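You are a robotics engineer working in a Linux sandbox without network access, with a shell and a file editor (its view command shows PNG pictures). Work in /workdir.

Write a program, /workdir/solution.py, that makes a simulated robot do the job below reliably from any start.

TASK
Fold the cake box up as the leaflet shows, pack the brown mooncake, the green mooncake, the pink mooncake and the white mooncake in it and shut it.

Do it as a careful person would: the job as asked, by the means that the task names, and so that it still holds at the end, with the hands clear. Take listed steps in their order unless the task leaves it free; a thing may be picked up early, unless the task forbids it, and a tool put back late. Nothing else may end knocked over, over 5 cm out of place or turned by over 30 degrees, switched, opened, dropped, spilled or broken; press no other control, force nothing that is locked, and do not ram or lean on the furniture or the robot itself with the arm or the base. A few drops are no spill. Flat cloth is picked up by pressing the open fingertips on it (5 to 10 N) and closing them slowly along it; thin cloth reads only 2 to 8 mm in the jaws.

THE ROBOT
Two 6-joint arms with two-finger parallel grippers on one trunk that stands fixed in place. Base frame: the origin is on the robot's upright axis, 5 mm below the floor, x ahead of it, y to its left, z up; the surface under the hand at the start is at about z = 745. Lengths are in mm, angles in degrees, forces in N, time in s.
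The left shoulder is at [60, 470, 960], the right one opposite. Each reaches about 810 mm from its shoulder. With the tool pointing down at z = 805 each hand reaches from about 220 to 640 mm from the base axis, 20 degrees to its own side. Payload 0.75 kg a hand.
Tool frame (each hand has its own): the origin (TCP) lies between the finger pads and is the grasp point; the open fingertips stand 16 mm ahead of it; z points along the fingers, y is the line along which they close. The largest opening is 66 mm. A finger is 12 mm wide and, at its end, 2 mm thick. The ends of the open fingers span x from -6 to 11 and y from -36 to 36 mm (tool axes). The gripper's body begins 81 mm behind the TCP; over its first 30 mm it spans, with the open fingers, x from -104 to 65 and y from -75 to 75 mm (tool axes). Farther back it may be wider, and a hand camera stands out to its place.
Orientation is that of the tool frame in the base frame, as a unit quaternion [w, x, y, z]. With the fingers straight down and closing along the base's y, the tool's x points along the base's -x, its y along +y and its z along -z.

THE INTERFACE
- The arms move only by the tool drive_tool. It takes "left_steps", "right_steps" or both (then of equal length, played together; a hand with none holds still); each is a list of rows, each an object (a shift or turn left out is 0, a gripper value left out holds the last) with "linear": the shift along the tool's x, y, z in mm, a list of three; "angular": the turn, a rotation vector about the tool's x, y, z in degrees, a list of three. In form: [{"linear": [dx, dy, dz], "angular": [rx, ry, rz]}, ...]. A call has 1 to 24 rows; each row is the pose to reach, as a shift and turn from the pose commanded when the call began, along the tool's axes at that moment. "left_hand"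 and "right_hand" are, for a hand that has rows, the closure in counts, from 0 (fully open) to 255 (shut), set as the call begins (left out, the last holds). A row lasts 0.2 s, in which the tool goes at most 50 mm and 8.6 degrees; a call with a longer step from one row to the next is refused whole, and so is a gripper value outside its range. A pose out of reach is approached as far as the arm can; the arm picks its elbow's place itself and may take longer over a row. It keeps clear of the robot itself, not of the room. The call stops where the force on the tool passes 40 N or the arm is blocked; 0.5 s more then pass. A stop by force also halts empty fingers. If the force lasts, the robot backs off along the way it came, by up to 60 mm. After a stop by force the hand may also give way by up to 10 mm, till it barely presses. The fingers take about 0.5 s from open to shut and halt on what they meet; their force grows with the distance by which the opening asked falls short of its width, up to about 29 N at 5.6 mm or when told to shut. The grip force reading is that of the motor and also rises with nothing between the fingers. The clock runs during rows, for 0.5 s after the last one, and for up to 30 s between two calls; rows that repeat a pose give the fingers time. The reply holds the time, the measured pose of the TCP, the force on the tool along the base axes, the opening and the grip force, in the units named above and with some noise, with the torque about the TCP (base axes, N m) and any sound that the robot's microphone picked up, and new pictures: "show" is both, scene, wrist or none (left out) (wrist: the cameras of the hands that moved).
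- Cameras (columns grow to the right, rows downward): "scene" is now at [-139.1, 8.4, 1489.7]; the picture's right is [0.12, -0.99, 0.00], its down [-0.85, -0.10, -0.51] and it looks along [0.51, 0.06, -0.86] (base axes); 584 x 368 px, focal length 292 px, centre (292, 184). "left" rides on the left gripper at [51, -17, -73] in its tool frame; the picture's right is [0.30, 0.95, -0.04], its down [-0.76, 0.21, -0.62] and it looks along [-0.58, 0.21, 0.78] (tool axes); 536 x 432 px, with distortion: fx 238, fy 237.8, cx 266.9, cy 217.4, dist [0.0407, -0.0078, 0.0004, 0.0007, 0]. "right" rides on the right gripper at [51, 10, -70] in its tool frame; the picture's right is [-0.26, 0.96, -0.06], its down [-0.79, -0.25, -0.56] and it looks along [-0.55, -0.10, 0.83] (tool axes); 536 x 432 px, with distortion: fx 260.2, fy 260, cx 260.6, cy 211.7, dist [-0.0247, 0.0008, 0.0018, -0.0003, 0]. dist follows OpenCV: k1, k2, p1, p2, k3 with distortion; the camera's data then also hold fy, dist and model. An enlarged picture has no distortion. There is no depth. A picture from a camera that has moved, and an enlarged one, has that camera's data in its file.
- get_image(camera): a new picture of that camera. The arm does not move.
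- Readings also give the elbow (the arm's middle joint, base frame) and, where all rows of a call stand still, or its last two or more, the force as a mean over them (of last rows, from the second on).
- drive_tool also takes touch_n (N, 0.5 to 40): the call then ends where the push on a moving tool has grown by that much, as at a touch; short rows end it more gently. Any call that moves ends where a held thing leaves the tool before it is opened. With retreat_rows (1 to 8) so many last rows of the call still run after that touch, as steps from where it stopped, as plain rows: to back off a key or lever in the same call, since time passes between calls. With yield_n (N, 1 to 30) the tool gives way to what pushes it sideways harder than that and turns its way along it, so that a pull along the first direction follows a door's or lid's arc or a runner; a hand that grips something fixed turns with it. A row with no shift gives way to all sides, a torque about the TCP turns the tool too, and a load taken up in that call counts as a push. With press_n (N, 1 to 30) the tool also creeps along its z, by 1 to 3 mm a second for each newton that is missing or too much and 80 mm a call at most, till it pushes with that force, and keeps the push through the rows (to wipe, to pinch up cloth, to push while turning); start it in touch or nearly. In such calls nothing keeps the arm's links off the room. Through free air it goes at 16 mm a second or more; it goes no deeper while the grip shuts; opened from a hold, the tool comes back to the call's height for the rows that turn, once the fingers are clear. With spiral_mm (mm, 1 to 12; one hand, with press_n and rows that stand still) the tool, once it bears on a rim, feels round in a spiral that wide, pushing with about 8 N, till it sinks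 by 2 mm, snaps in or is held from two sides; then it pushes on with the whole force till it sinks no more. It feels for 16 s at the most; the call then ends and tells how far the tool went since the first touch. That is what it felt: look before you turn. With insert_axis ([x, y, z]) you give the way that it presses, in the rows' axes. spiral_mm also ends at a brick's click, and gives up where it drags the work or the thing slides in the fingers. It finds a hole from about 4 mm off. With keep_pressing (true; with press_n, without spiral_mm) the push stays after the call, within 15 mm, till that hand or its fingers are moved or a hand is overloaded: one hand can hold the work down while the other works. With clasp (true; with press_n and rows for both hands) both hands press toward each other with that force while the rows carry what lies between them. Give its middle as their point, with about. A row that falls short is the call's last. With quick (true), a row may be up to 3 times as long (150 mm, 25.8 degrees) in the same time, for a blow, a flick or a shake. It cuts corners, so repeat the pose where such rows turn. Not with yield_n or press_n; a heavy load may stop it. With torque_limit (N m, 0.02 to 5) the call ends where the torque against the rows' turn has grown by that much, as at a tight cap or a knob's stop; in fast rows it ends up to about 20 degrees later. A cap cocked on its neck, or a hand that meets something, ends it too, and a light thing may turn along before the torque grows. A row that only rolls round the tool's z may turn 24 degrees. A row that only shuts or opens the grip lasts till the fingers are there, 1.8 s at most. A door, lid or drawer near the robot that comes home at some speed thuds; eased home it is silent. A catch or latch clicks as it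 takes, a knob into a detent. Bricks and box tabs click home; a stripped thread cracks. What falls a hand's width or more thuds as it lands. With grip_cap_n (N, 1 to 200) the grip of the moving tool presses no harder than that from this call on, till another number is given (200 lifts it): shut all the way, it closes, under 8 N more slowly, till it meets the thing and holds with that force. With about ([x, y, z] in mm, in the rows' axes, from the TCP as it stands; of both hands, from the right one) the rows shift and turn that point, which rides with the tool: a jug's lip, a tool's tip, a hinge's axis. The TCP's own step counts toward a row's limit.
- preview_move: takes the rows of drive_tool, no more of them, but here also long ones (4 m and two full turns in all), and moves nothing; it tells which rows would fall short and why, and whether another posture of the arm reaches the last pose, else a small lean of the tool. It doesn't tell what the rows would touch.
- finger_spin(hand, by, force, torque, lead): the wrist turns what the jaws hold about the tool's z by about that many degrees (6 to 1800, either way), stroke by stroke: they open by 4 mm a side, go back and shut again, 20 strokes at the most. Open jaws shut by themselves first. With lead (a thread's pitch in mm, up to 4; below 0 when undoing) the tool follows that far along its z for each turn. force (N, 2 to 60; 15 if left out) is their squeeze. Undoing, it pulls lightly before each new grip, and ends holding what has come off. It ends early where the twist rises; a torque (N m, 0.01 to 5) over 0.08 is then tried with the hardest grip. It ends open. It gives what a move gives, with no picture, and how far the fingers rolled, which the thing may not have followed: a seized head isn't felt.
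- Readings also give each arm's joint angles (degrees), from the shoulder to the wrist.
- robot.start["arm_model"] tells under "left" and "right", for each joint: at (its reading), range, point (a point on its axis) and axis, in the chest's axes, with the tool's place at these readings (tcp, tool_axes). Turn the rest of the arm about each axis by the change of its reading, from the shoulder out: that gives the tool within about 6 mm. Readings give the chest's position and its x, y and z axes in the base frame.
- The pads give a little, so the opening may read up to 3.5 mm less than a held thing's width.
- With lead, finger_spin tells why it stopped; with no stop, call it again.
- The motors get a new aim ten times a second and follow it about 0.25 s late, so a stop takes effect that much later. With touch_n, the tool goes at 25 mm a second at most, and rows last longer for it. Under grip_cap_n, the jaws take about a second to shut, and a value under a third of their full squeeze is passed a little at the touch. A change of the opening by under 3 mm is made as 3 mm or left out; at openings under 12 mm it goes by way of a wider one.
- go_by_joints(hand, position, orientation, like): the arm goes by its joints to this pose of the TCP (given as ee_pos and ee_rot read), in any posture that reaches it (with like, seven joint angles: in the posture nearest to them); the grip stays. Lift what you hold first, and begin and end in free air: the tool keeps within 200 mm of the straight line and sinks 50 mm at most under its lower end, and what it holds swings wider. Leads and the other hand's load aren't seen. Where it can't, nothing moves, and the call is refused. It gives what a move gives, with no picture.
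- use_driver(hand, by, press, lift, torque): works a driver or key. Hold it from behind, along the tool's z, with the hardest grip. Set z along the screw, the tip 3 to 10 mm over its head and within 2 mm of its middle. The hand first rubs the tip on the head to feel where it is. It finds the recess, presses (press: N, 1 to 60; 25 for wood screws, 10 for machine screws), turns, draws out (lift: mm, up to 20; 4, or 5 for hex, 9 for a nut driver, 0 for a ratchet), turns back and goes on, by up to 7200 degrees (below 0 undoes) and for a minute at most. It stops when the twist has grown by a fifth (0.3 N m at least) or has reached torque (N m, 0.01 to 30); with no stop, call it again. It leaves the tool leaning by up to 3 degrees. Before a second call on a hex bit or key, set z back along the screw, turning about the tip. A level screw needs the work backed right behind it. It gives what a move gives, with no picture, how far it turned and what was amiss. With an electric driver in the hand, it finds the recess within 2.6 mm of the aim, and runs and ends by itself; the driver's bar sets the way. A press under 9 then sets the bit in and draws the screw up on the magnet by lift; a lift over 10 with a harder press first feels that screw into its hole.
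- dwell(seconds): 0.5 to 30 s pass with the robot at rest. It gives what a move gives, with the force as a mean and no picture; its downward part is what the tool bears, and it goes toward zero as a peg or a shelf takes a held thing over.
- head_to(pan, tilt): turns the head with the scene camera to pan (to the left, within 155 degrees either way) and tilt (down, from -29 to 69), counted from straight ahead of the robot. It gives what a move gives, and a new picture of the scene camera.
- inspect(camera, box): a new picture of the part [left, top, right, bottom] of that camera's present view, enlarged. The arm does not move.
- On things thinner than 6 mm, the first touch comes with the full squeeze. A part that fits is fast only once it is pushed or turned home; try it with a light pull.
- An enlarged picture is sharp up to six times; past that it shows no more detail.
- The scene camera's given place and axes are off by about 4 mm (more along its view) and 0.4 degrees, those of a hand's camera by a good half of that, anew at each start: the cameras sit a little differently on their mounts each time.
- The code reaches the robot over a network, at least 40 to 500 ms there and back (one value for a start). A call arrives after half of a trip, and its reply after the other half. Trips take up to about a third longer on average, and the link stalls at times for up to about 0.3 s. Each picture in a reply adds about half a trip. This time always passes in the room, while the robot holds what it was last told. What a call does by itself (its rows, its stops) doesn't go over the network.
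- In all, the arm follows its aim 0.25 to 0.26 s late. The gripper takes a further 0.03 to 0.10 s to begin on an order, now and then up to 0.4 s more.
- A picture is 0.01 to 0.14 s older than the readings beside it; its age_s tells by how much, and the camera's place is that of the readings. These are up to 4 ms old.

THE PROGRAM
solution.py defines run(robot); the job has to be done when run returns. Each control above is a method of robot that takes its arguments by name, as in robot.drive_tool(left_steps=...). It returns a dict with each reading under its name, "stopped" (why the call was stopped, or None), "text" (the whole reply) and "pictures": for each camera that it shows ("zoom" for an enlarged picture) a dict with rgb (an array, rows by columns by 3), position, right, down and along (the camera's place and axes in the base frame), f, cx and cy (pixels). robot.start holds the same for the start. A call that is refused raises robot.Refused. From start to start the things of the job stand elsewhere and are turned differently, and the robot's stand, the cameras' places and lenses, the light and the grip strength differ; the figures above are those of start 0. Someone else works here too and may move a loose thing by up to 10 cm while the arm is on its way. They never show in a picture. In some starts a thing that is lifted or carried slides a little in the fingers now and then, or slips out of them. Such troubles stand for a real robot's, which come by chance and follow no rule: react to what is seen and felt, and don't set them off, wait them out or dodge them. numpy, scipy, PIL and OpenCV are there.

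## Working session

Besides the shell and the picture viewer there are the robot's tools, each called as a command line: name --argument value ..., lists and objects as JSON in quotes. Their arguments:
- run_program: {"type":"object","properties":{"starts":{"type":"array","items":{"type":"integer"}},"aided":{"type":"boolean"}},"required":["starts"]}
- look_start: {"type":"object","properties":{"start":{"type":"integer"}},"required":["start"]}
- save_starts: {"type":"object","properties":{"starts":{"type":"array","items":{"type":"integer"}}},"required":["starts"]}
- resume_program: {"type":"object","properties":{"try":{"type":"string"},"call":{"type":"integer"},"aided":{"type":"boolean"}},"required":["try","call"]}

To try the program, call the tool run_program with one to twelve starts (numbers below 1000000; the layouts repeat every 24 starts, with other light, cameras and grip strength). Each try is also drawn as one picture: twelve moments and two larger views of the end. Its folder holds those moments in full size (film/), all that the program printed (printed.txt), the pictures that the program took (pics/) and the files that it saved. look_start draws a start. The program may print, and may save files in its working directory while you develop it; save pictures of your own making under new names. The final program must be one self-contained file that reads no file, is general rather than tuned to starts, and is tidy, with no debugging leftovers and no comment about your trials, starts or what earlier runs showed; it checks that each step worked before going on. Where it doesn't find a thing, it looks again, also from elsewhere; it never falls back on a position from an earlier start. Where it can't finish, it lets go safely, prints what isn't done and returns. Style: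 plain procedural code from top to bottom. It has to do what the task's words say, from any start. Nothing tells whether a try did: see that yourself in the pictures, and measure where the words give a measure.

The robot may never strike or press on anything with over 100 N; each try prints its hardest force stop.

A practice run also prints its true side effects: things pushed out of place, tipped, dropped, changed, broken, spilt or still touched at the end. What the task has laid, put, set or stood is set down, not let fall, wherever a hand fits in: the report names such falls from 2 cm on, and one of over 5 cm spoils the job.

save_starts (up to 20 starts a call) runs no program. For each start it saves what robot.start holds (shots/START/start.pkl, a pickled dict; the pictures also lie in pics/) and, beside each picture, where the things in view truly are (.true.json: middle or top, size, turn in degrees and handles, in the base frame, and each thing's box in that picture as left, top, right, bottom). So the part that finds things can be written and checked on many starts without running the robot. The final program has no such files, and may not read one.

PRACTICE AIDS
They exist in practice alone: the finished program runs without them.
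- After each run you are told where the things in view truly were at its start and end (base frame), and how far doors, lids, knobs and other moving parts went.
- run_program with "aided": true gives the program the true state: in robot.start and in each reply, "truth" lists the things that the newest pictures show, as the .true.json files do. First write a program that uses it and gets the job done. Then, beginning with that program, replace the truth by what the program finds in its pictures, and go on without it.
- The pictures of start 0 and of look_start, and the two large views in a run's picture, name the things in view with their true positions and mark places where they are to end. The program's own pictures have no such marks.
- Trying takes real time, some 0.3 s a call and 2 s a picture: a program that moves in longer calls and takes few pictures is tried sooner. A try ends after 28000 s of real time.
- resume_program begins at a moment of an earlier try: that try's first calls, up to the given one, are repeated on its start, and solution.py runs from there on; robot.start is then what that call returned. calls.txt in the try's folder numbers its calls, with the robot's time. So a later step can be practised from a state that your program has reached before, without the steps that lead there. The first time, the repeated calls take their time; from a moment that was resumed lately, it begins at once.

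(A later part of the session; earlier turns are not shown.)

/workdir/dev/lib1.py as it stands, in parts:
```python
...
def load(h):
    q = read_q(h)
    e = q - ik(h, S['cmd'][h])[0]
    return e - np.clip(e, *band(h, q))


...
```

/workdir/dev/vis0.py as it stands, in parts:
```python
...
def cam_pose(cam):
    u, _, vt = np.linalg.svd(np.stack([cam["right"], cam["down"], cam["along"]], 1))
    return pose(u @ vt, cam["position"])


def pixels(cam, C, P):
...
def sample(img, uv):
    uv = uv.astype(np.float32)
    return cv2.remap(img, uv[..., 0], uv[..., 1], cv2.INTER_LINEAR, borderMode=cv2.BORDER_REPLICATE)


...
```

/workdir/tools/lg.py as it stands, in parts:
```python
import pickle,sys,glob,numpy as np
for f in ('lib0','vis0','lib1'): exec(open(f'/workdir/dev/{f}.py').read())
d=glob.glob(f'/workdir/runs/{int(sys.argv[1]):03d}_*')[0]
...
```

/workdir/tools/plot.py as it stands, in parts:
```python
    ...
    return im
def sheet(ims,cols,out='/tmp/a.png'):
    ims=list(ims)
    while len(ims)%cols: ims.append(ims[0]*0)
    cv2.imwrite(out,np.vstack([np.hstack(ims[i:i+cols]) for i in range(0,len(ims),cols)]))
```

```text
truly, at the start (base frame, mm): cake box middle [428.0, 171.0, 737.0], turned 41.0 degrees; brown mooncake middle [642.0, -82.0, 748.0], turned 98.0 degrees; cake box inside top [427.0, 172.0, 739.0], turned 41.0 degrees; green mooncake middle [296.0, -74.0, 748.0], turned 46.0 degrees; pink mooncake middle [396.0, -180.0, 748.0], turned 100.0 degrees; white mooncake middle [465.0, -273.0, 748.0], turned -97.0 degrees; cake box left side middle [344.0, 97.0, 737.0], turned to 0.0 degrees (shut 90.0, open 0.0); cake box left back ear middle [277.0, 173.0, 737.0], turned to 0.0 degrees (shut 90.0, open 0.0); cake box left front ear middle [412.0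, 20.0, 737.0], turned to -0.0 degrees (shut 90.0, open 0.0); cake box left lid wing middle [218.0, 256.0, 737.0], turned to 0.0 degrees (shut 90.0, open 0.0); cake box back wall middle [360.0, 248.0, 737.0], turned to -0.0 degrees (shut 90.0, open 0.0); cake box front wall middle [496.0, 94.0, 737.0], turned to -0.0 degrees (shut 90.0, open 0.0); cake box wall top middle [515.0, 73.0, 737.0], turned to -0.0 degrees (shut 90.0, open 0.0); cake box inner wall middle [534.0, 52.0, 737.0], turned to -0.0 degrees (shut 90.0, open 0.0); cake box lid middle [296.0, 320.0, 737.0], turned to -0.0 degrees (shut 90.0, open 0.0); cake box right side middle [512.0, 245.0, 737.0], turned to -0.0 degrees (shut 90.0, open 0.0)
truly, at the end (base frame, mm): cake box middle [428.0, 171.0, 737.0], turned 41.0 degrees; brown mooncake middle [642.0, -82.0, 748.0], turned 98.0 degrees; cake box inside top [427.0, 172.0, 739.0], turned 41.0 degrees; green mooncake middle [296.0, -74.0, 748.0], turned 46.0 degrees; pink mooncake middle [396.0, -180.0, 748.0], turned 100.0 degrees; white mooncake middle [465.0, -273.0, 748.0], turned -97.0 degrees; cake box lid flap middle [235.0, 390.0, 737.0], turned to 0.0 degrees (shut 90.0, open 0.0); cake box right lid wing middle [370.0, 390.0, 737.0], turned to 0.0 degrees (shut 90.0, open 0.0); cake box lid middle [296.0, 320.0, 737.0], turned to -0.0 degrees (shut 90.0, open 0.0); cake box right back ear middle [444.0, 322.0, 737.0], turned to 0.0 degrees (shut 90.0, open 0.0); cake box left lid wing middle [218.0, 256.0, 737.0], turned to 0.0 degrees (shut 90.0, open 0.0); cake box back wall middle [360.0, 248.0, 737.0], turned to -0.0 degrees (shut 90.0, open 0.0)
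truly, parts that move: cake box left side turns from 90 (shut) to 0 (open) degrees: 0 at the start, 0 to 0 on the way, 0 at the end; cake box left back ear turns from 90 (shut) to 0 (open) degrees: 0 at the start, 0 to 0 on the way, 0 at the end; cake box left front ear turns from 90 (shut) to 0 (open) degrees: -0 at the start, -0 to -0 on the way, -0 at the end; cake box left lid wing turns from 90 (shut) to 0 (open) degrees: 0 at the start, 0 to 0 on the way, 0 at the end; cake box back wall turns from 90 (shut) to 0 (open) degrees: -0 at the start, -0 to -0 on the way, -0 at the end; cake box front wall turns from 90 (shut) to 0 (open) degrees: -0 at the start, -0 to -0 on the way, -0 at the end; cake box wall top turns from 90 (shut) to 0 (open) degrees: -0 at the start, -0 to -0 on the way, -0 at the end; cake box inner wall turns from 90 (shut) to 0 (open) degrees: -0 at the start, -0 to -0 on the way, -0 at the end
left 19 10
right 51 10

start 10: the program ran to its end; ended at 115 s after 42 calls; force stops 0; side effects: none; picture: runs/051_start10/film.png
truly, at the start (base frame, mm): cake box middle [355.0, 234.0, 743.0], turned 9.0 degrees; brown mooncake middle [397.0, -174.0, 755.0], turned 36.0 degrees; cake box inside top [354.0, 236.0, 744.0], turned 9.0 degrees; green mooncake middle [455.0, -38.0, 755.0], turned 93.0 degrees; pink mooncake middle [501.0, 11.0, 755.0], turned -102.0 degrees; white mooncake middle [336.0, 18.0, 755.0], turned 82.0 degrees; cake box front wall middle [370.0, 133.0, 743.0], turned to -0.0 degrees (shut 90.0, open 0.0); cake box left side middle [244.0, 217.0, 743.0], turned to -0.0 degrees (shut 90.0, open 0.0); cake box back wall middle [339.0, 335.0, 743.0], turned to 0.0 degrees (shut 90.0, open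 0.0); cake box right side middle [465.0, 251.0, 743.0], turned to -0.0 degrees (shut 90.0, open 0.0); cake box wall top middle [375.0, 104.0, 743.0], turned to -0.0 degrees (shut 90.0, open 0.0); cake box left front ear middle [260.0, 115.0, 743.0], turned to -0.0 degrees (shut 90.0, open 0.0); cake box right front ear middle [481.0, 150.0, 743.0], turned to -0.0 degrees (shut 90.0, open 0.0); cake box inner wall middle [379.0, 76.0, 743.0], turned to -0.0 degrees (shut 90.0, open 0.0); cake box left back ear middle [228.0, 317.0, 743.0], turned to 0.0 degrees (shut 90.0, open 0.0); cake box right back ear middle [449.0, 352.0, 743.0], turned to 0.0 degrees (shut 90.0, open 0.0)
truly, at the end (base frame, mm): cake box middle [355.0, 234.0, 743.0], turned 9.0 degrees; brown mooncake middle [397.0, -174.0, 755.0], turned 36.0 degrees; cake box inside top [354.0, 236.0, 744.0], turned 9.0 degrees; green mooncake middle [455.0, -38.0, 755.0], turned 93.0 degrees; pink mooncake middle [501.0, 11.0, 755.0], turned -102.0 degrees; white mooncake middle [336.0, 18.0, 755.0], turned 82.0 degrees; cake box lid flap middle [309.0, 522.0, 743.0], turned to 0.0 degrees (shut 90.0, open 0.0); cake box lid middle [324.0, 431.0, 743.0], turned to 0.0 degrees (shut 90.0, open 0.0); cake box left lid wing middle [223.0, 418.0, 743.0], turned to 0.0 degrees (shut 90.0, open 0.0); cake box right lid wing middle [423.0, 450.0, 743.0], turned to 0.0 degrees (shut 90.0, open 0.0); cake box back wall middle [339.0, 335.0, 743.0], turned to 0.0 degrees (shut 90.0, open 0.0); cake box left back ear middle [228.0, 317.0, 743.0], turned to 0.0 degrees (shut 90.0, open 0.0); cake box right back ear middle [449.0, 352.0, 743.0], turned to 0.0 degrees (shut 90.0, open 0.0); cake box left side middle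 [244.0, 217.0, 743.0], turned to -0.0 degrees (shut 90.0, open 0.0); cake box right side middle [465.0, 251.0, 743.0], turned to -0.0 degrees (shut 90.0, open 0.0)
truly, parts that move: cake box front wall turns from 90 (shut) to 0 (open) degrees: -0 at the start, -0 to -0 on the way, -0 at the end; cake box left side turns from 90 (shut) to 0 (open) degrees: -0 at the start, -0 to -0 on the way, -0 at the end; cake box back wall turns from 90 (shut) to 0 (open) degrees: 0 at the start, 0 to 0 on the way, 0 at the end; cake box right side turns from 90 (shut) to 0 (open) degrees: -0 at the start, -0 to -0 on the way, -0 at the end; cake box wall top turns from 90 (shut) to 0 (open) degrees: -0 at the start, -0 to -0 on the way, -0 at the end; cake box left front ear turns from 90 (shut) to 0 (open) degrees: -0 at the start, -0 to -0 on the way, -0 at the end; cake box right front ear turns from 90 (shut) to 0 (open) degrees: -0 at the start, -0 to -0 on the way, -0 at the end; cake box inner wall turns from 90 (shut) to 0 (open) degrees: -0 at the start, -0 to -0 on the way, -0 at the end
left 37 10
right 70 10

start 11: the program ran to its end; ended at 120 s after 43 calls; force stops 0; side effects: none; picture: runs/051_start11/film.png
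truly, at the start (base frame, mm): cake box middle [486.0, 288.0, 735.0], turned -32.0 degrees; brown mooncake middle [423.0, -79.0, 747.0], turned -118.0 degrees; cake box inside top [487.0, 289.0, 736.0], turned -32.0 degrees; green mooncake middle [290.0, -183.0, 747.0], turned -1.0 degrees; pink mooncake middle [583.0, -70.0, 747.0], turned 150.0 degrees; white mooncake middle [529.0, 21.0, 747.0], turned -173.0 degrees; cake box left side middle [391.0, 347.0, 735.0], turned to -0.0 degrees (shut 90.0, open 0.0); cake box front wall middle [431.0, 201.0, 735.0], turned to -0.0 degrees (shut 90.0, open 0.0); cake box left front ear middle [336.0, 260.0, 735.0], turned to -0.0 degrees (shut 90.0, open 0.0); cake box wall top middle [416.0, 176.0, 735.0], turned to -0.0 degrees (shut 90.0, open 0.0); cake box back wall middle [540.0, 374.0, 735.0], turned to -0.0 degrees (shut 90.0, open 0.0); cake box left back ear middle [445.0, 433.0, 735.0], turned to 0.0 degrees (shut 90.0, open 0.0); cake box inner wall middle [401.0, 152.0, 735.0], turned to -0.0 degrees (shut 90.0, open 0.0); cake box right side middle [581.0, 228.0, 735.0], turned to -0.0 degrees (shut 90.0, open 0.0); cake box right front ear middle [526.0, 141.0, 735.0], turned to -0.0 degrees (shut 90.0, open 0.0); cake box right back ear middle [635.0, 314.0, 735.0], turned to 0.0 degrees (shut 90.0, open 0.0)
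truly, at the end (base frame, mm): cake box middle [486.0, 288.0, 735.0], turned -32.0 degrees; brown mooncake middle [423.0, -79.0, 747.0], turned -118.0 degrees; cake box inside top [487.0, 289.0, 736.0], turned -32.0 degrees; green mooncake middle [290.0, -183.0, 747.0], turned -1.0 degrees; pink mooncake middle [583.0, -70.0, 747.0], turned 150.0 degrees; white mooncake middle [457.0, 1.0, 747.0], turned -172.0 degrees; cake box left back ear middle [445.0, 433.0, 735.0], turned to 0.0 degrees (shut 90.0, open 0.0); cake box left lid wing middle [508.0, 513.0, 735.0], turned to 0.0 degrees (shut 90.0, open 0.0); cake box left side middle [391.0, 347.0, 735.0], turned to -0.0 degrees (shut 90.0, open 0.0); cake box left front ear middle [336.0, 260.0, 735.0], turned to -0.0 degrees (shut 90.0, open 0.0); cake box back wall middle [540.0, 374.0, 735.0], turned to -0.0 degrees (shut 90.0, open 0.0); cake box lid middle [592.0, 456.0, 735.0], turned to 0.0 degrees (shut 90.0, open 0.0); cake box lid flap middle [641.0, 534.0, 735.0], turned to 0.0 degrees (shut 90.0, open 0.0); cake box front wall middle [431.0, 201.0, 735.0], turned to -0.0 degrees (shut 90.0, open 0.0)
truly, parts that move: cake box left side turns from 90 (shut) to 0 (open) degrees: -0 at the start, -0 to -0 on the way, -0 at the end; cake box front wall turns from 90 (shut) to 0 (open) degrees: -0 at the start, -0 to -0 on the way, -0 at the end; cake box left front ear turns from 90 (shut) to 0 (open) degrees: -0 at the start, -0 to -0 on the way, -0 at the end; cake box wall top turns from 90 (shut) to 0 (open) degrees: -0 at the start, -0 to -0 on the way, -0 at the end; cake box back wall turns from 90 (shut) to 0 (open) degrees: -0 at the start, -0 to -0 on the way, -0 at the end; cake box left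 back ear turns from 90 (shut) to 0 (open) degrees: 0 at the start, 0 to 0 on the way, 0 at the end; cake box inner wall turns from 90 (shut) to 0 (open) degrees: -0 at the start, -0 to -0 on the way, -0 at the end; cake box right side turns from 90 (shut) to 0 (open) degrees: -0 at the start, -0 to -0 on the way, -0 at the end
left 17 10
right 97 10
```

```bash
cd /workdir && cat > /tmp/o1.py <<'EOF'
import glob
for f in ('lib0','vis0'): exec(open(f'/workdir/dev/{f}.py').read())
ims=[]
for st in range(12):
    L=pickle.load(open(glob.glob(f'/workdir/runs/05[12]_start{st}/log.pkl')[0],'rb'))
    T={t['name']:t for t in L[0]['r']['truth']}
    z=T['cake box']['foot_top_z'][0]
    xs=np.arange(900,150,-2.5);ys=np.arange(900,-550,-2.5)
    P=np.stack([*np.meshgrid(xs,ys,indexing='ij'),np.full((len(xs),len(ys)),z)],-1)
    im=np.zeros(P.shape,np.uint8)
    for l in L:
        if l['tag'] in('head','tile'):
            cam=list(l['pics'].values())[0]
            uv=pixels(cam,cam_pose(cam),P);H,W=cam['rgb'].shape[:2]
            ok=(uv[...,0]>=0)&(uv[...,0]<W)&(uv[...,1]>=0)&(uv[...,1]<H)
            im[ok]=sample(cam['rgb'],uv)[ok]
    for x in range(200,900,100): im[int((900-x)/2.5),::4]=(0,0,255)
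    for y in range(-500,900,100): im[::4 if y else 1,int((900-y)/2.5)]=(0,0,255)
    im[int((900-400)/2.5)]=(0,0,255)
    cv2.putText(im,str(st),(5,25),0,1,(255,255,0),2)
    ims.append(im)
cv2.imwrite('/tmp/a.png',np.vstack([np.hstack(ims[i:i+3]) for i in range(0,12,3)])[...,::-1])
EOF
python3 /tmp/o1.py
```

```text
(no output)
```

View /tmp/a.png

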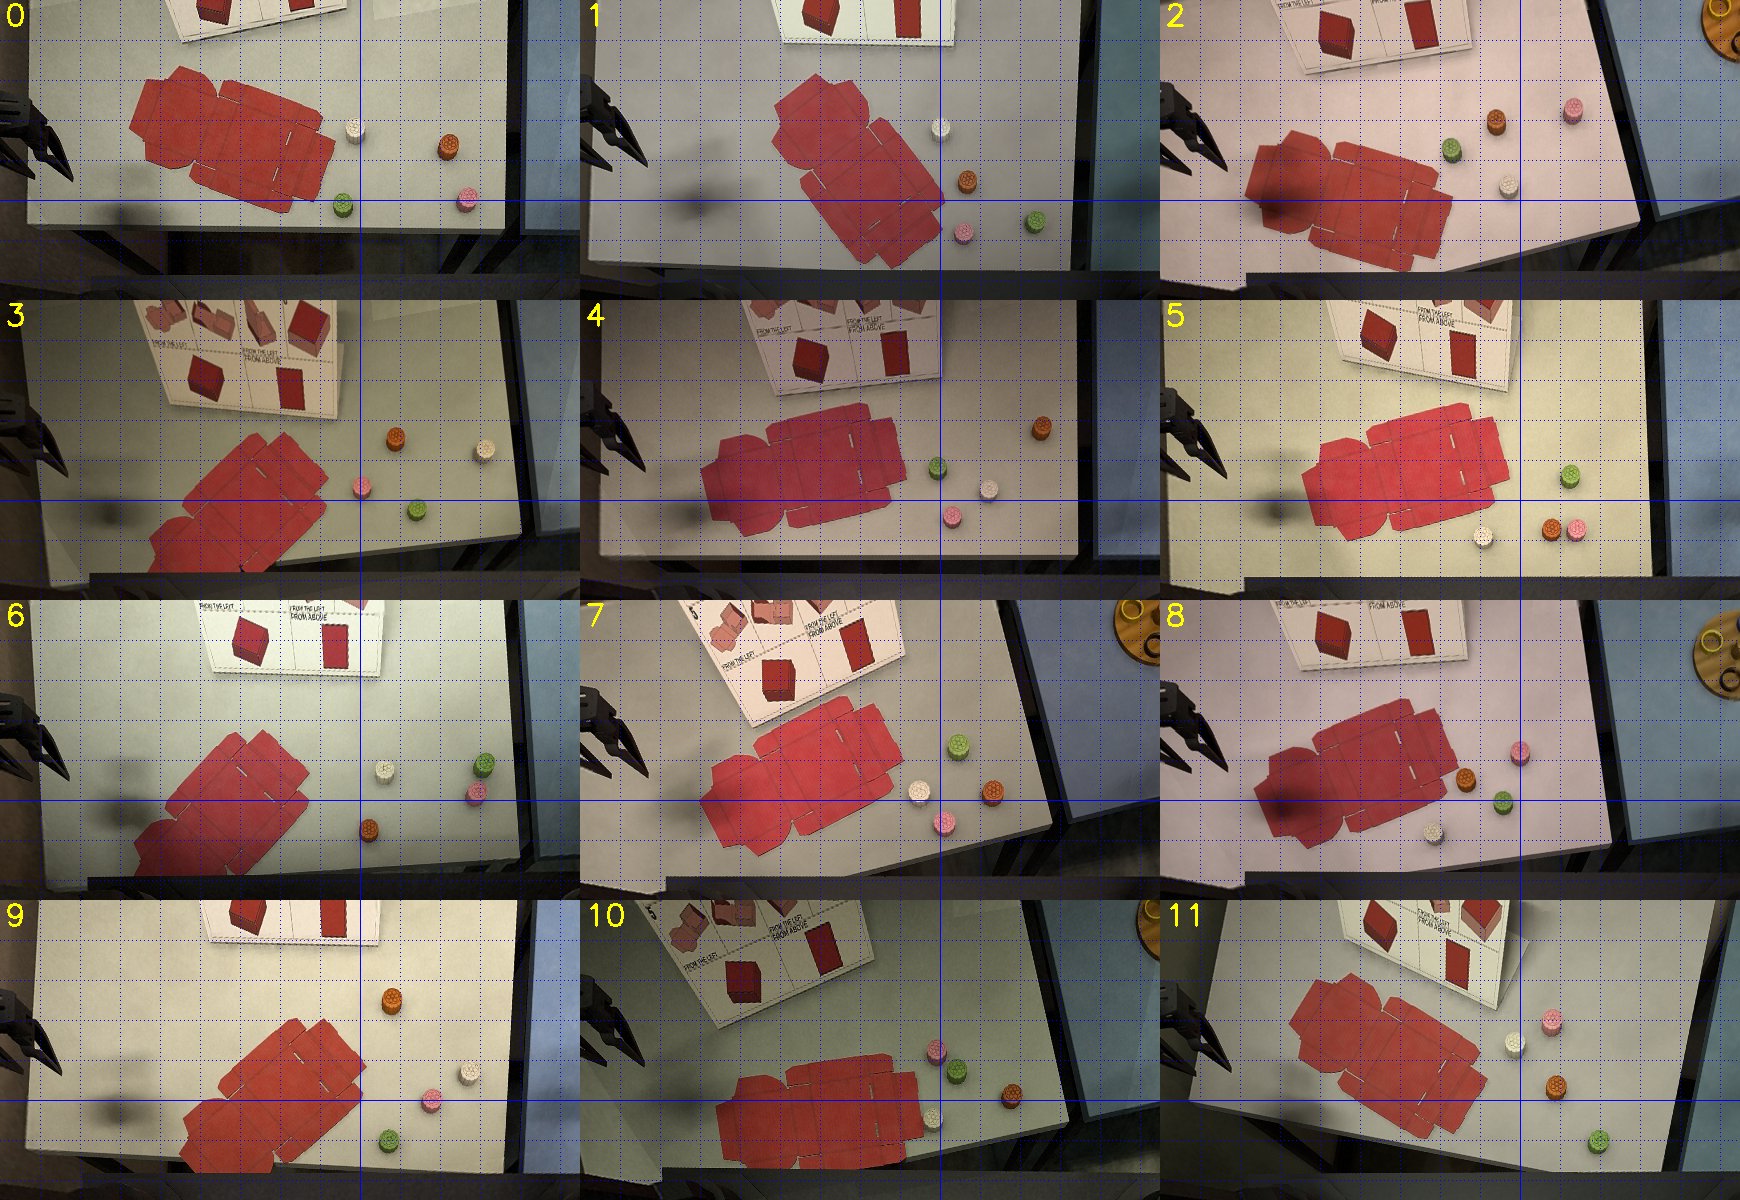

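```bash
cd /workdir && cat > /tmp/o2.py <<'EOF'
import glob
for f in ('lib0','vis0'): exec(open(f'/workdir/dev/{f}.py').read())
ims=[]
for st in (0,2,4,5,6,10):
    L=pickle.load(open(glob.glob(f'/workdir/runs/05[12]_start{st}/log.pkl')[0],'rb'))
    for l in L:
        if l['tag'] in('cake white','cake pink'):
            ims.append(list(l['pics'].values())[0]['rgb'])
cv2.imwrite('/tmp/a.png',cv2.resize(np.vstack([np.hstack(ims[i:i+4]) for i in range(0,12,4)])[...,::-1],None,fx=.85,fy=.85))
EOF
python3 /tmp/o2.py
```

```text
(no output)
```

View /tmp/a.png

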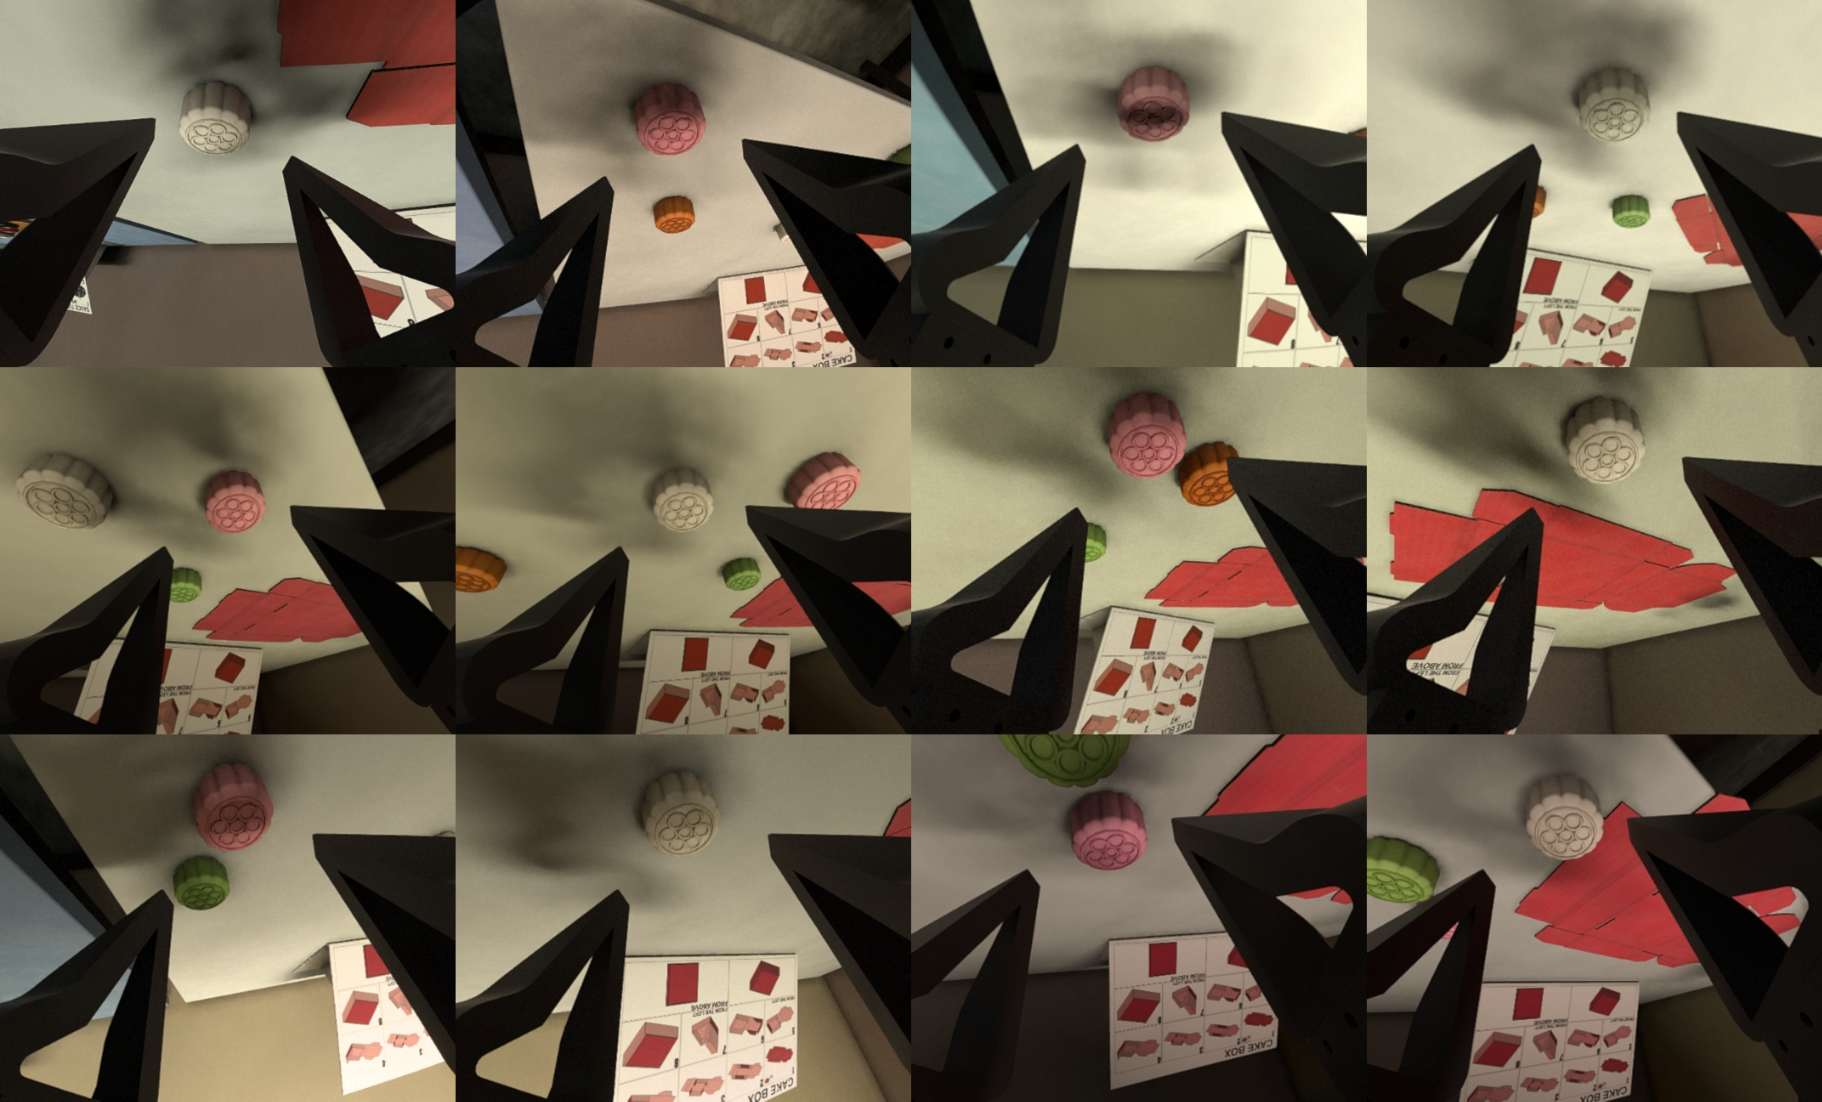

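run_program --starts '[12,13,14,15,16,17,18,19,20,21,22,23]' --aided true

```text
start 12: the program ran to its end; ended at 113 s after 42 calls; force stops 0; side effects: none; picture: runs/052_start12/film.png
truly, at the start (base frame, mm): cake box middle [416.0, 22.0, 751.0], turned 14.0 degrees; brown mooncake middle [438.0, -201.0, 764.0], turned 20.0 degrees; cake box inside top [416.0, 24.0, 752.0], turned 14.0 degrees; green mooncake middle [343.0, -290.0, 764.0], turned -156.0 degrees; pink mooncake middle [315.0, -201.0, 764.0], turned 108.0 degrees; white mooncake middle [564.0, -297.0, 764.0], turned 137.0 degrees; cake box left side middle [308.0, -5.0, 751.0], turned to 0.0 degrees (shut 90.0, open 0.0); cake box left back ear middle [283.0, 94.0, 751.0], turned to 0.0 degrees (shut 90.0, open 0.0); cake box back wall middle [391.0, 121.0, 751.0], turned to -0.0 degrees (shut 90.0, open 0.0); cake box left front ear middle [333.0, -105.0, 751.0], turned to -0.0 degrees (shut 90.0, open 0.0); cake box front wall middle [441.0, -77.0, 751.0], turned to -0.0 degrees (shut 90.0, open 0.0); cake box wall top middle [449.0, -105.0, 751.0], turned to -0.0 degrees (shut 90.0, open 0.0); cake box right side middle [525.0, 50.0, 751.0], turned to -0.0 degrees (shut 90.0, open 0.0); cake box inner wall middle [455.0, -132.0, 751.0], turned to -0.0 degrees (shut 90.0, open 0.0); cake box left lid wing middle [268.0, 194.0, 751.0], turned to 0.0 degrees (shut 90.0, open 0.0); cake box right back ear middle [500.0, 148.0, 751.0], turned to 0.0 degrees (shut 90.0, open 0.0)
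truly, at the end (base frame, mm): cake box middle [416.0, 22.0, 751.0], turned 14.0 degrees; brown mooncake middle [386.0, -213.0, 764.0], turned 22.0 degrees; cake box inside top [416.0, 24.0, 752.0], turned 14.0 degrees; green mooncake middle [343.0, -290.0, 764.0], turned -156.0 degrees; pink mooncake middle [315.0, -201.0, 764.0], turned 108.0 degrees; white mooncake middle [564.0, -297.0, 764.0], turned 137.0 degrees; cake box lid flap middle [345.0, 305.0, 751.0], turned to 0.0 degrees (shut 90.0, open 0.0); cake box lid middle [368.0, 216.0, 751.0], turned to -0.0 degrees (shut 90.0, open 0.0); cake box right lid wing middle [465.0, 243.0, 751.0], turned to 0.0 degrees (shut 90.0, open 0.0); cake box left lid wing middle [268.0, 194.0, 751.0], turned to 0.0 degrees (shut 90.0, open 0.0)
truly, parts that move: cake box left side turns from 90 (shut) to 0 (open) degrees: 0 at the start, 0 to 0 on the way, 0 at the end; cake box left back ear turns from 90 (shut) to 0 (open) degrees: 0 at the start, 0 to 0 on the way, 0 at the end; cake box back wall turns from 90 (shut) to 0 (open) degrees: -0 at the start, -0 to -0 on the way, -0 at the end; cake box left front ear turns from 90 (shut) to 0 (open) degrees: -0 at the start, -0 to -0 on the way, -0 at the end; cake box front wall turns from 90 (shut) to 0 (open) degrees: -0 at the start, -0 to -0 on the way, -0 at the end; cake box wall top turns from 90 (shut) to 0 (open) degrees: -0 at the start, -0 to -0 on the way, -0 at the end; cake box right side turns from 90 (shut) to 0 (open) degrees: -0 at the start, -0 to -0 on the way, -0 at the end; cake box inner wall turns from 90 (shut) to 0 (open) degrees: -0 at the start, -0 to -0 on the way, -0 at the end
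left 20 10
right 27 10

start 13: the program ran to its end; ended at 103 s after 42 calls; force stops 0; side effects: none; picture: runs/052_start13/film.png
truly, at the start (base frame, mm): cake box middle [433.0, 76.0, 742.0], turned 20.0 degrees; brown mooncake middle [263.0, -230.0, 755.0], turned 6.0 degrees; cake box inside top [433.0, 77.0, 744.0], turned 20.0 degrees; green mooncake middle [437.0, -328.0, 755.0], turned -60.0 degrees; pink mooncake middle [557.0, -183.0, 755.0], turned 54.0 degrees; white mooncake middle [360.0, -149.0, 755.0], turned 117.0 degrees; cake box left side middle [328.0, 37.0, 742.0], turned to -0.0 degrees (shut 90.0, open 0.0); cake box left back ear middle [293.0, 133.0, 742.0], turned to 0.0 degrees (shut 90.0, open 0.0); cake box left front ear middle [363.0, -59.0, 742.0], turned to -0.0 degrees (shut 90.0, open 0.0); cake box back wall middle [398.0, 172.0, 742.0], turned to -0.0 degrees (shut 90.0, open 0.0); cake box left lid wing middle [269.0, 231.0, 742.0], turned to 0.0 degrees (shut 90.0, open 0.0); cake box front wall middle [468.0, -21.0, 742.0], turned to -0.0 degrees (shut 90.0, open 0.0); cake box wall top middle [478.0, -48.0, 742.0], turned to -0.0 degrees (shut 90.0, open 0.0); cake box lid middle [365.0, 263.0, 742.0], turned to 0.0 degrees (shut 90.0, open 0.0); cake box inner wall middle [488.0, -74.0, 742.0], turned to -0.0 degrees (shut 90.0, open 0.0); cake box right side middle [539.0, 114.0, 742.0], turned to -0.0 degrees (shut 90.0, open 0.0)
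truly, at the end (base frame, mm): cake box middle [433.0, 76.0, 742.0], turned 20.0 degrees; brown mooncake middle [263.0, -230.0, 755.0], turned 6.0 degrees; cake box inside top [433.0, 77.0, 744.0], turned 20.0 degrees; green mooncake middle [437.0, -328.0, 755.0], turned -60.0 degrees; pink mooncake middle [557.0, -183.0, 755.0], turned 54.0 degrees; white mooncake middle [360.0, -149.0, 755.0], turned 117.0 degrees; cake box lid flap middle [334.0, 350.0, 742.0], turned to 0.0 degrees (shut 90.0, open 0.0); cake box lid middle [365.0, 263.0, 742.0], turned to 0.0 degrees (shut 90.0, open 0.0); cake box right lid wing middle [460.0, 300.0, 742.0], turned to 0.0 degrees (shut 90.0, open 0.0); cake box left lid wing middle [269.0, 231.0, 742.0], turned to 0.0 degrees (shut 90.0, open 0.0)
truly, parts that move: cake box left side turns from 90 (shut) to 0 (open) degrees: -0 at the start, -0 to -0 on the way, -0 at the end; cake box left back ear turns from 90 (shut) to 0 (open) degrees: 0 at the start, 0 to 0 on the way, 0 at the end; cake box left front ear turns from 90 (shut) to 0 (open) degrees: -0 at the start, -0 to -0 on the way, -0 at the end; cake box back wall turns from 90 (shut) to 0 (open) degrees: -0 at the start, -0 to -0 on the way, -0 at the end; cake box left lid wing turns from 90 (shut) to 0 (open) degrees: 0 at the start, 0 to 0 on the way, 0 at the end; cake box front wall turns from 90 (shut) to 0 (open) degrees: -0 at the start, -0 to -0 on the way, -0 at the end; cake box wall top turns from 90 (shut) to 0 (open) degrees: -0 at the start, -0 to -0 on the way, -0 at the end; cake box lid turns from 90 (shut) to 0 (open) degrees: 0 at the start, 0 to 0 on the way, 0 at the end
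left 19 10
right 29 10

start 14: the program ran to its end; ended at 103 s after 42 calls; force stops 0; side effects: none; picture: runs/052_start14/film.png
truly, at the start (base frame, mm): cake box middle [425.0, 167.0, 751.0], turned 21.0 degrees; brown mooncake middle [301.0, -47.0, 762.0], turned -23.0 degrees; cake box inside top [425.0, 169.0, 752.0], turned 21.0 degrees; green mooncake middle [405.0, -322.0, 762.0], turned 106.0 degrees; pink mooncake middle [591.0, -75.0, 762.0], turned -75.0 degrees; white mooncake middle [378.0, -120.0, 762.0], turned 135.0 degrees; cake box left side middle [321.0, 126.0, 751.0], turned to -0.0 degrees (shut 90.0, open 0.0); cake box left back ear middle [284.0, 221.0, 751.0], turned to 0.0 degrees (shut 90.0, open 0.0); cake box back wall middle [388.0, 262.0, 751.0], turned to -0.0 degrees (shut 90.0, open 0.0); cake box left front ear middle [358.0, 31.0, 751.0], turned to -0.0 degrees (shut 90.0, open 0.0); cake box front wall middle [462.0, 72.0, 751.0], turned to -0.0 degrees (shut 90.0, open 0.0); cake box left lid wing middle [257.0, 319.0, 751.0], turned to 0.0 degrees (shut 90.0, open 0.0); cake box wall top middle [473.0, 45.0, 751.0], turned to -0.0 degrees (shut 90.0, open 0.0); cake box lid middle [353.0, 353.0, 751.0], turned to 0.0 degrees (shut 90.0, open 0.0); cake box inner wall middle [483.0, 18.0, 751.0], turned to -0.0 degrees (shut 90.0, open 0.0); cake box right side middle [530.0, 208.0, 751.0], turned to -0.0 degrees (shut 90.0, open 0.0)
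truly, at the end (base frame, mm): cake box middle [425.0, 167.0, 751.0], turned 21.0 degrees; brown mooncake middle [301.0, -47.0, 762.0], turned -23.0 degrees; cake box inside top [425.0, 169.0, 752.0], turned 21.0 degrees; green mooncake middle [405.0, -322.0, 762.0], turned 106.0 degrees; pink mooncake middle [591.0, -75.0, 762.0], turned -75.0 degrees; white mooncake middle [378.0, -120.0, 762.0], turned 135.0 degrees; cake box lid flap middle [319.0, 439.0, 751.0], turned to 0.0 degrees (shut 90.0, open 0.0); cake box lid middle [353.0, 353.0, 751.0], turned to 0.0 degrees (shut 90.0, open 0.0); cake box right lid wing middle [446.0, 393.0, 751.0], turned to 0.0 degrees (shut 90.0, open 0.0); cake box left lid wing middle [257.0, 319.0, 751.0], turned to 0.0 degrees (shut 90.0, open 0.0); cake box back wall middle [388.0, 262.0, 751.0], turned to -0.0 degrees (shut 90.0, open 0.0); cake box right back ear middle [492.0, 303.0, 751.0], turned to 0.0 degrees (shut 90.0, open 0.0); cake box left back ear middle [284.0, 221.0, 751.0], turned to 0.0 degrees (shut 90.0, open 0.0)
truly, parts that move: cake box left side turns from 90 (shut) to 0 (open) degrees: -0 at the start, -0 to -0 on the way, -0 at the end; cake box left back ear turns from 90 (shut) to 0 (open) degrees: 0 at the start, 0 to 0 on the way, 0 at the end; cake box back wall turns from 90 (shut) to 0 (open) degrees: -0 at the start, -0 to -0 on the way, -0 at the end; cake box left front ear turns from 90 (shut) to 0 (open) degrees: -0 at the start, -0 to -0 on the way, -0 at the end; cake box front wall turns from 90 (shut) to 0 (open) degrees: -0 at the start, -0 to -0 on the way, -0 at the end; cake box left lid wing turns from 90 (shut) to 0 (open) degrees: 0 at the start, 0 to 0 on the way, 0 at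 the end; cake box wall top turns from 90 (shut) to 0 (open) degrees: -0 at the start, -0 to -0 on the way, -0 at the end; cake box lid turns from 90 (shut) to 0 (open) degrees: 0 at the start, 0 to 0 on the way, 0 at the end
left 19 10
right 40 10

start 15: the program ran to its end; ended at 120 s after 42 calls; force stops 0; side effects: none; picture: runs/052_start15/film.png
truly, at the start (base frame, mm): cake box middle [444.0, 25.0, 749.0], turned 21.0 degrees; brown mooncake middle [698.0, -157.0, 761.0], turned 177.0 degrees; cake box inside top [444.0, 26.0, 750.0], turned 21.0 degrees; green mooncake middle [399.0, -168.0, 761.0], turned -173.0 degrees; pink mooncake middle [290.0, -156.0, 761.0], turned -60.0 degrees; white mooncake middle [472.0, -299.0, 761.0], turned 55.0 degrees; cake box left back ear middle [303.0, 79.0, 749.0], turned to 0.0 degrees (shut 90.0, open 0.0); cake box left side middle [340.0, -16.0, 749.0], turned to -0.0 degrees (shut 90.0, open 0.0); cake box back wall middle [407.0, 120.0, 749.0], turned to -0.0 degrees (shut 90.0, open 0.0); cake box left lid wing middle [276.0, 177.0, 749.0], turned to 0.0 degrees (shut 90.0, open 0.0); cake box lid middle [372.0, 211.0, 749.0], turned to 0.0 degrees (shut 90.0, open 0.0); cake box left front ear middle [377.0, -111.0, 749.0], turned to -0.0 degrees (shut 90.0, open 0.0); cake box front wall middle [481.0, -70.0, 749.0], turned to -0.0 degrees (shut 90.0, open 0.0); cake box right back ear middle [511.0, 160.0, 749.0], turned to 0.0 degrees (shut 90.0, open 0.0); cake box right side middle [549.0, 66.0, 749.0], turned to -0.0 degrees (shut 90.0, open 0.0); cake box wall top middle [492.0, -97.0, 749.0], turned to -0.0 degrees (shut 90.0, open 0.0)
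truly, at the end (base frame, mm): cake box middle [444.0, 25.0, 749.0], turned 21.0 degrees; brown mooncake middle [698.0, -157.0, 761.0], turned 177.0 degrees; cake box inside top [444.0, 26.0, 750.0], turned 21.0 degrees; green mooncake middle [399.0, -168.0, 761.0], turned -173.0 degrees; pink mooncake middle [321.0, -244.0, 761.0], turned -66.0 degrees; white mooncake middle [472.0, -299.0, 761.0], turned 55.0 degrees; cake box lid flap middle [338.0, 297.0, 749.0], turned to 0.0 degrees (shut 90.0, open 0.0); cake box right lid wing middle [465.0, 250.0, 749.0], turned to 0.0 degrees (shut 90.0, open 0.0); cake box lid middle [372.0, 211.0, 749.0], turned to 0.0 degrees (shut 90.0, open 0.0)
truly, parts that move: cake box left back ear turns from 90 (shut) to 0 (open) degrees: 0 at the start, 0 to 0 on the way, 0 at the end; cake box left side turns from 90 (shut) to 0 (open) degrees: -0 at the start, -0 to -0 on the way, -0 at the end; cake box back wall turns from 90 (shut) to 0 (open) degrees: -0 at the start, -0 to -0 on the way, -0 at the end; cake box left lid wing turns from 90 (shut) to 0 (open) degrees: 0 at the start, 0 to 0 on the way, 0 at the end; cake box lid turns from 90 (shut) to 0 (open) degrees: 0 at the start, 0 to 0 on the way, 0 at the end; cake box left front ear turns from 90 (shut) to 0 (open) degrees: -0 at the start, -0 to -0 on the way, -0 at the end; cake box front wall turns from 90 (shut) to 0 (open) degrees: -0 at the start, -0 to -0 on the way, -0 at the end; cake box right back ear turns from 90 (shut) to 0 (open) degrees: 0 at the start, 0 to 0 on the way, 0 at the end
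left 19 10
STOPPED 18  left hand out of reach, approached as far as the arm can: row 16 (row 16: joint 2 at its end (1 is at the shoulder); short by 8.0 mm and 3.0 degrees)
STOPPED 19 cake brown left hand out of reach, approached as far as the arm can: row 5 (row 5: joint 2 at its end (1 is at the shoulder); short by 6.0 mm and 0.0 degrees)
right 29 10

start 16: the program ran to its end; ended at 105 s after 42 calls; force stops 0; side effects: none; picture: runs/052_start16/film.png
truly, at the start (base frame, mm): cake box middle [520.0, 250.0, 743.0], turned -6.0 degrees; brown mooncake middle [391.0, 28.0, 754.0], turned 17.0 degrees; cake box inside top [520.0, 252.0, 744.0], turned -6.0 degrees; green mooncake middle [555.0, 14.0, 754.0], turned -73.0 degrees; pink mooncake middle [322.0, 15.0, 754.0], turned 86.0 degrees; white mooncake middle [368.0, -155.0, 754.0], turned 78.0 degrees; cake box left side middle [409.0, 263.0, 743.0], turned to -0.0 degrees (shut 90.0, open 0.0); cake box left back ear middle [420.0, 364.0, 743.0], turned to 0.0 degrees (shut 90.0, open 0.0); cake box left front ear middle [398.0, 161.0, 743.0], turned to -0.0 degrees (shut 90.0, open 0.0); cake box back wall middle [532.0, 352.0, 743.0], turned to -0.0 degrees (shut 90.0, open 0.0); cake box front wall middle [509.0, 148.0, 743.0], turned to -0.0 degrees (shut 90.0, open 0.0); cake box wall top middle [506.0, 120.0, 743.0], turned to -0.0 degrees (shut 90.0, open 0.0); cake box left lid wing middle [442.0, 463.0, 743.0], turned to 0.0 degrees (shut 90.0, open 0.0); cake box inner wall middle [502.0, 91.0, 743.0], turned to -0.0 degrees (shut 90.0, open 0.0); cake box right side middle [632.0, 237.0, 743.0], turned to -0.0 degrees (shut 90.0, open 0.0); cake box lid middle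 [543.0, 448.0, 743.0], turned to 0.0 degrees (shut 90.0, open 0.0)
truly, at the end (base frame, mm): cake box middle [520.0, 250.0, 743.0], turned -6.0 degrees; brown mooncake middle [378.0, 84.0, 754.0], turned 19.0 degrees; cake box inside top [520.0, 252.0, 744.0], turned -6.0 degrees; green mooncake middle [555.0, 14.0, 754.0], turned -73.0 degrees; pink mooncake middle [322.0, 15.0, 754.0], turned 86.0 degrees; white mooncake middle [368.0, -155.0, 754.0], turned 78.0 degrees; cake box left lid wing middle [442.0, 463.0, 743.0], turned to 0.0 degrees (shut 90.0, open 0.0); cake box left back ear middle [420.0, 364.0, 743.0], turned to 0.0 degrees (shut 90.0, open 0.0); cake box lid flap middle [553.0, 540.0, 743.0], turned to 0.0 degrees (shut 90.0, open 0.0); cake box lid middle [543.0, 448.0, 743.0], turned to 0.0 degrees (shut 90.0, open 0.0); cake box back wall middle [532.0, 352.0, 743.0], turned to -0.0 degrees (shut 90.0, open 0.0); cake box left side middle [409.0, 263.0, 743.0], turned to -0.0 degrees (shut 90.0, open 0.0); cake box right lid wing middle [644.0, 440.0, 743.0], turned to 0.0 degrees (shut 90.0, open 0.0)
truly, parts that move: cake box left side turns from 90 (shut) to 0 (open) degrees: -0 at the start, -0 to -0 on the way, -0 at the end; cake box left back ear turns from 90 (shut) to 0 (open) degrees: 0 at the start, 0 to 0 on the way, 0 at the end; cake box left front ear turns from 90 (shut) to 0 (open) degrees: -0 at the start, -0 to -0 on the way, -0 at the end; cake box back wall turns from 90 (shut) to 0 (open) degrees: -0 at the start, -0 to -0 on the way, -0 at the end; cake box front wall turns from 90 (shut) to 0 (open) degrees: -0 at the start, -0 to -0 on the way, -0 at the end; cake box wall top turns from 90 (shut) to 0 (open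) degrees: -0 at the start, -0 to -0 on the way, -0 at the end; cake box left lid wing turns from 90 (shut) to 0 (open) degrees: 0 at the start, 0 to 0 on the way, 0 at the end; cake box inner wall turns from 90 (shut) to 0 (open) degrees: -0 at the start, -0 to -0 on the way, -0 at the end
left 17 10
right 82 10

start 17: the program ran to its end; ended at 121 s after 43 calls; force stops 0; side effects: none; picture: runs/052_start17/film.png
truly, at the start (base frame, mm): cake box middle [368.0, 280.0, 744.0], turned -22.0 degrees; brown mooncake middle [436.0, -58.0, 755.0], turned -46.0 degrees; cake box inside top [369.0, 282.0, 745.0], turned -22.0 degrees; green mooncake middle [523.0, -154.0, 755.0], turned 159.0 degrees; pink mooncake middle [378.0, 23.0, 755.0], turned 71.0 degrees; white mooncake middle [522.0, 58.0, 755.0], turned -144.0 degrees; cake box front wall middle [330.0, 185.0, 744.0], turned to 0.0 degrees (shut 90.0, open 0.0); cake box wall top middle [319.0, 158.0, 744.0], turned to 0.0 degrees (shut 90.0, open 0.0); cake box inner wall middle [309.0, 132.0, 744.0], turned to 0.0 degrees (shut 90.0, open 0.0); cake box left front ear middle [226.0, 227.0, 744.0], turned to -0.0 degrees (shut 90.0, open 0.0); cake box left side middle [264.0, 322.0, 744.0], turned to 0.0 degrees (shut 90.0, open 0.0); cake box right front ear middle [434.0, 143.0, 744.0], turned to -0.0 degrees (shut 90.0, open 0.0); cake box right side middle [472.0, 238.0, 744.0], turned to 0.0 degrees (shut 90.0, open 0.0); cake box back wall middle [406.0, 375.0, 744.0], turned to -0.0 degrees (shut 90.0, open 0.0); cake box left back ear middle [302.0, 416.0, 744.0], turned to 0.0 degrees (shut 90.0, open 0.0); cake box right back ear middle [510.0, 333.0, 744.0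], turned to 0.0 degrees (shut 90.0, open 0.0)
truly, at the end (base frame, mm): cake box middle [368.0, 280.0, 744.0], turned -22.0 degrees; brown mooncake middle [436.0, -58.0, 755.0], turned -46.0 degrees; cake box inside top [369.0, 282.0, 745.0], turned -22.0 degrees; green mooncake middle [523.0, -154.0, 755.0], turned 159.0 degrees; pink mooncake middle [378.0, 23.0, 755.0], turned 71.0 degrees; white mooncake middle [522.0, 58.0, 755.0], turned -144.0 degrees; cake box left lid wing middle [349.0, 506.0, 744.0], turned to 0.0 degrees (shut 90.0, open 0.0); cake box left back ear middle [302.0, 416.0, 744.0], turned to 0.0 degrees (shut 90.0, open 0.0); cake box lid middle [442.0, 465.0, 744.0], turned to 0.0 degrees (shut 90.0, open 0.0); cake box lid flap middle [477.0, 551.0, 744.0], turned to 0.0 degrees (shut 90.0, open 0.0); cake box back wall middle [406.0, 375.0, 744.0], turned to -0.0 degrees (shut 90.0, open 0.0); cake box left side middle [264.0, 322.0, 744.0], turned to 0.0 degrees (shut 90.0, open 0.0); cake box right lid wing middle [538.0, 430.0, 744.0], turned to 0.0 degrees (shut 90.0, open 0.0); cake box right back ear middle [510.0, 333.0, 744.0], turned to 0.0 degrees (shut 90.0, open 0.0); cake box left front ear middle [226.0, 227.0, 744.0], turned to -0.0 degrees (shut 90.0, open 0.0); cake box right side middle [472.0, 238.0, 744.0], turned to 0.0 degrees (shut 90.0, open 0.0)
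truly, parts that move: cake box front wall turns from 90 (shut) to 0 (open) degrees: 0 at the start, 0 to 0 on the way, 0 at the end; cake box wall top turns from 90 (shut) to 0 (open) degrees: 0 at the start, 0 to 0 on the way, 0 at the end; cake box inner wall turns from 90 (shut) to 0 (open) degrees: 0 at the start, 0 to 0 on the way, 0 at the end; cake box left front ear turns from 90 (shut) to 0 (open) degrees: -0 at the start, -0 to -0 on the way, -0 at the end; cake box left side turns from 90 (shut) to 0 (open) degrees: 0 at the start, 0 to 0 on the way, 0 at the end; cake box right front ear turns from 90 (shut) to 0 (open) degrees: -0 at the start, -0 to -0 on the way, -0 at the end; cake box right side turns from 90 (shut) to 0 (open) degrees: 0 at the start, 0 to 0 on the way, 0 at the end; cake box back wall turns from 90 (shut) to 0 (open) degrees: -0 at the start, -0 to -0 on the way, -0 at the end
left 36 10
right 123 10

start 18: the program ran to its end; ended at 121 s after 43 calls; force stops 0; side effects: none; picture: runs/052_start18/film.png
truly, at the start (base frame, mm): cake box middle [371.0, 134.0, 745.0], turned -10.0 degrees; brown mooncake middle [537.0, -134.0, 758.0], turned -74.0 degrees; cake box inside top [371.0, 136.0, 747.0], turned -10.0 degrees; green mooncake middle [511.0, -265.0, 758.0], turned 124.0 degrees; pink mooncake middle [395.0, -173.0, 758.0], turned 49.0 degrees; white mooncake middle [307.0, -223.0, 758.0], turned 11.0 degrees; cake box front wall middle [354.0, 33.0, 745.0], turned to -0.0 degrees (shut 90.0, open 0.0); cake box wall top middle [349.0, 5.0, 745.0], turned to -0.0 degrees (shut 90.0, open 0.0); cake box inner wall middle [344.0, -23.0, 745.0], turned to -0.0 degrees (shut 90.0, open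 0.0); cake box left front ear middle [243.0, 52.0, 745.0], turned to -0.0 degrees (shut 90.0, open 0.0); cake box right front ear middle [464.0, 15.0, 745.0], turned to -0.0 degrees (shut 90.0, open 0.0); cake box left side middle [260.0, 153.0, 745.0], turned to -0.0 degrees (shut 90.0, open 0.0); cake box right side middle [481.0, 116.0, 745.0], turned to -0.0 degrees (shut 90.0, open 0.0); cake box back wall middle [388.0, 235.0, 745.0], turned to -0.0 degrees (shut 90.0, open 0.0); cake box left back ear middle [277.0, 253.0, 745.0], turned to 0.0 degrees (shut 90.0, open 0.0); cake box right back ear middle [498.0, 216.0, 745.0], turned to 0.0 degrees (shut 90.0, open 0.0)
truly, at the end (base frame, mm): cake box middle [371.0, 134.0, 745.0], turned -10.0 degrees; brown mooncake middle [537.0, -134.0, 758.0], turned -74.0 degrees; cake box inside top [371.0, 136.0, 747.0], turned -10.0 degrees; green mooncake middle [511.0, -265.0, 758.0], turned 124.0 degrees; pink mooncake middle [395.0, -173.0, 758.0], turned 49.0 degrees; white mooncake middle [307.0, -223.0, 758.0], turned 11.0 degrees; cake box lid flap middle [419.0, 422.0, 745.0], turned to 0.0 degrees (shut 90.0, open 0.0); cake box left lid wing middle [304.0, 351.0, 745.0], turned to 0.0 degrees (shut 90.0, open 0.0); cake box lid middle [404.0, 331.0, 745.0], turned to 0.0 degrees (shut 90.0, open 0.0); cake box left back ear middle [277.0, 253.0, 745.0], turned to 0.0 degrees (shut 90.0, open 0.0); cake box right lid wing middle [504.0, 317.0, 745.0], turned to 0.0 degrees (shut 90.0, open 0.0); cake box back wall middle [388.0, 235.0, 745.0], turned to -0.0 degrees (shut 90.0, open 0.0)
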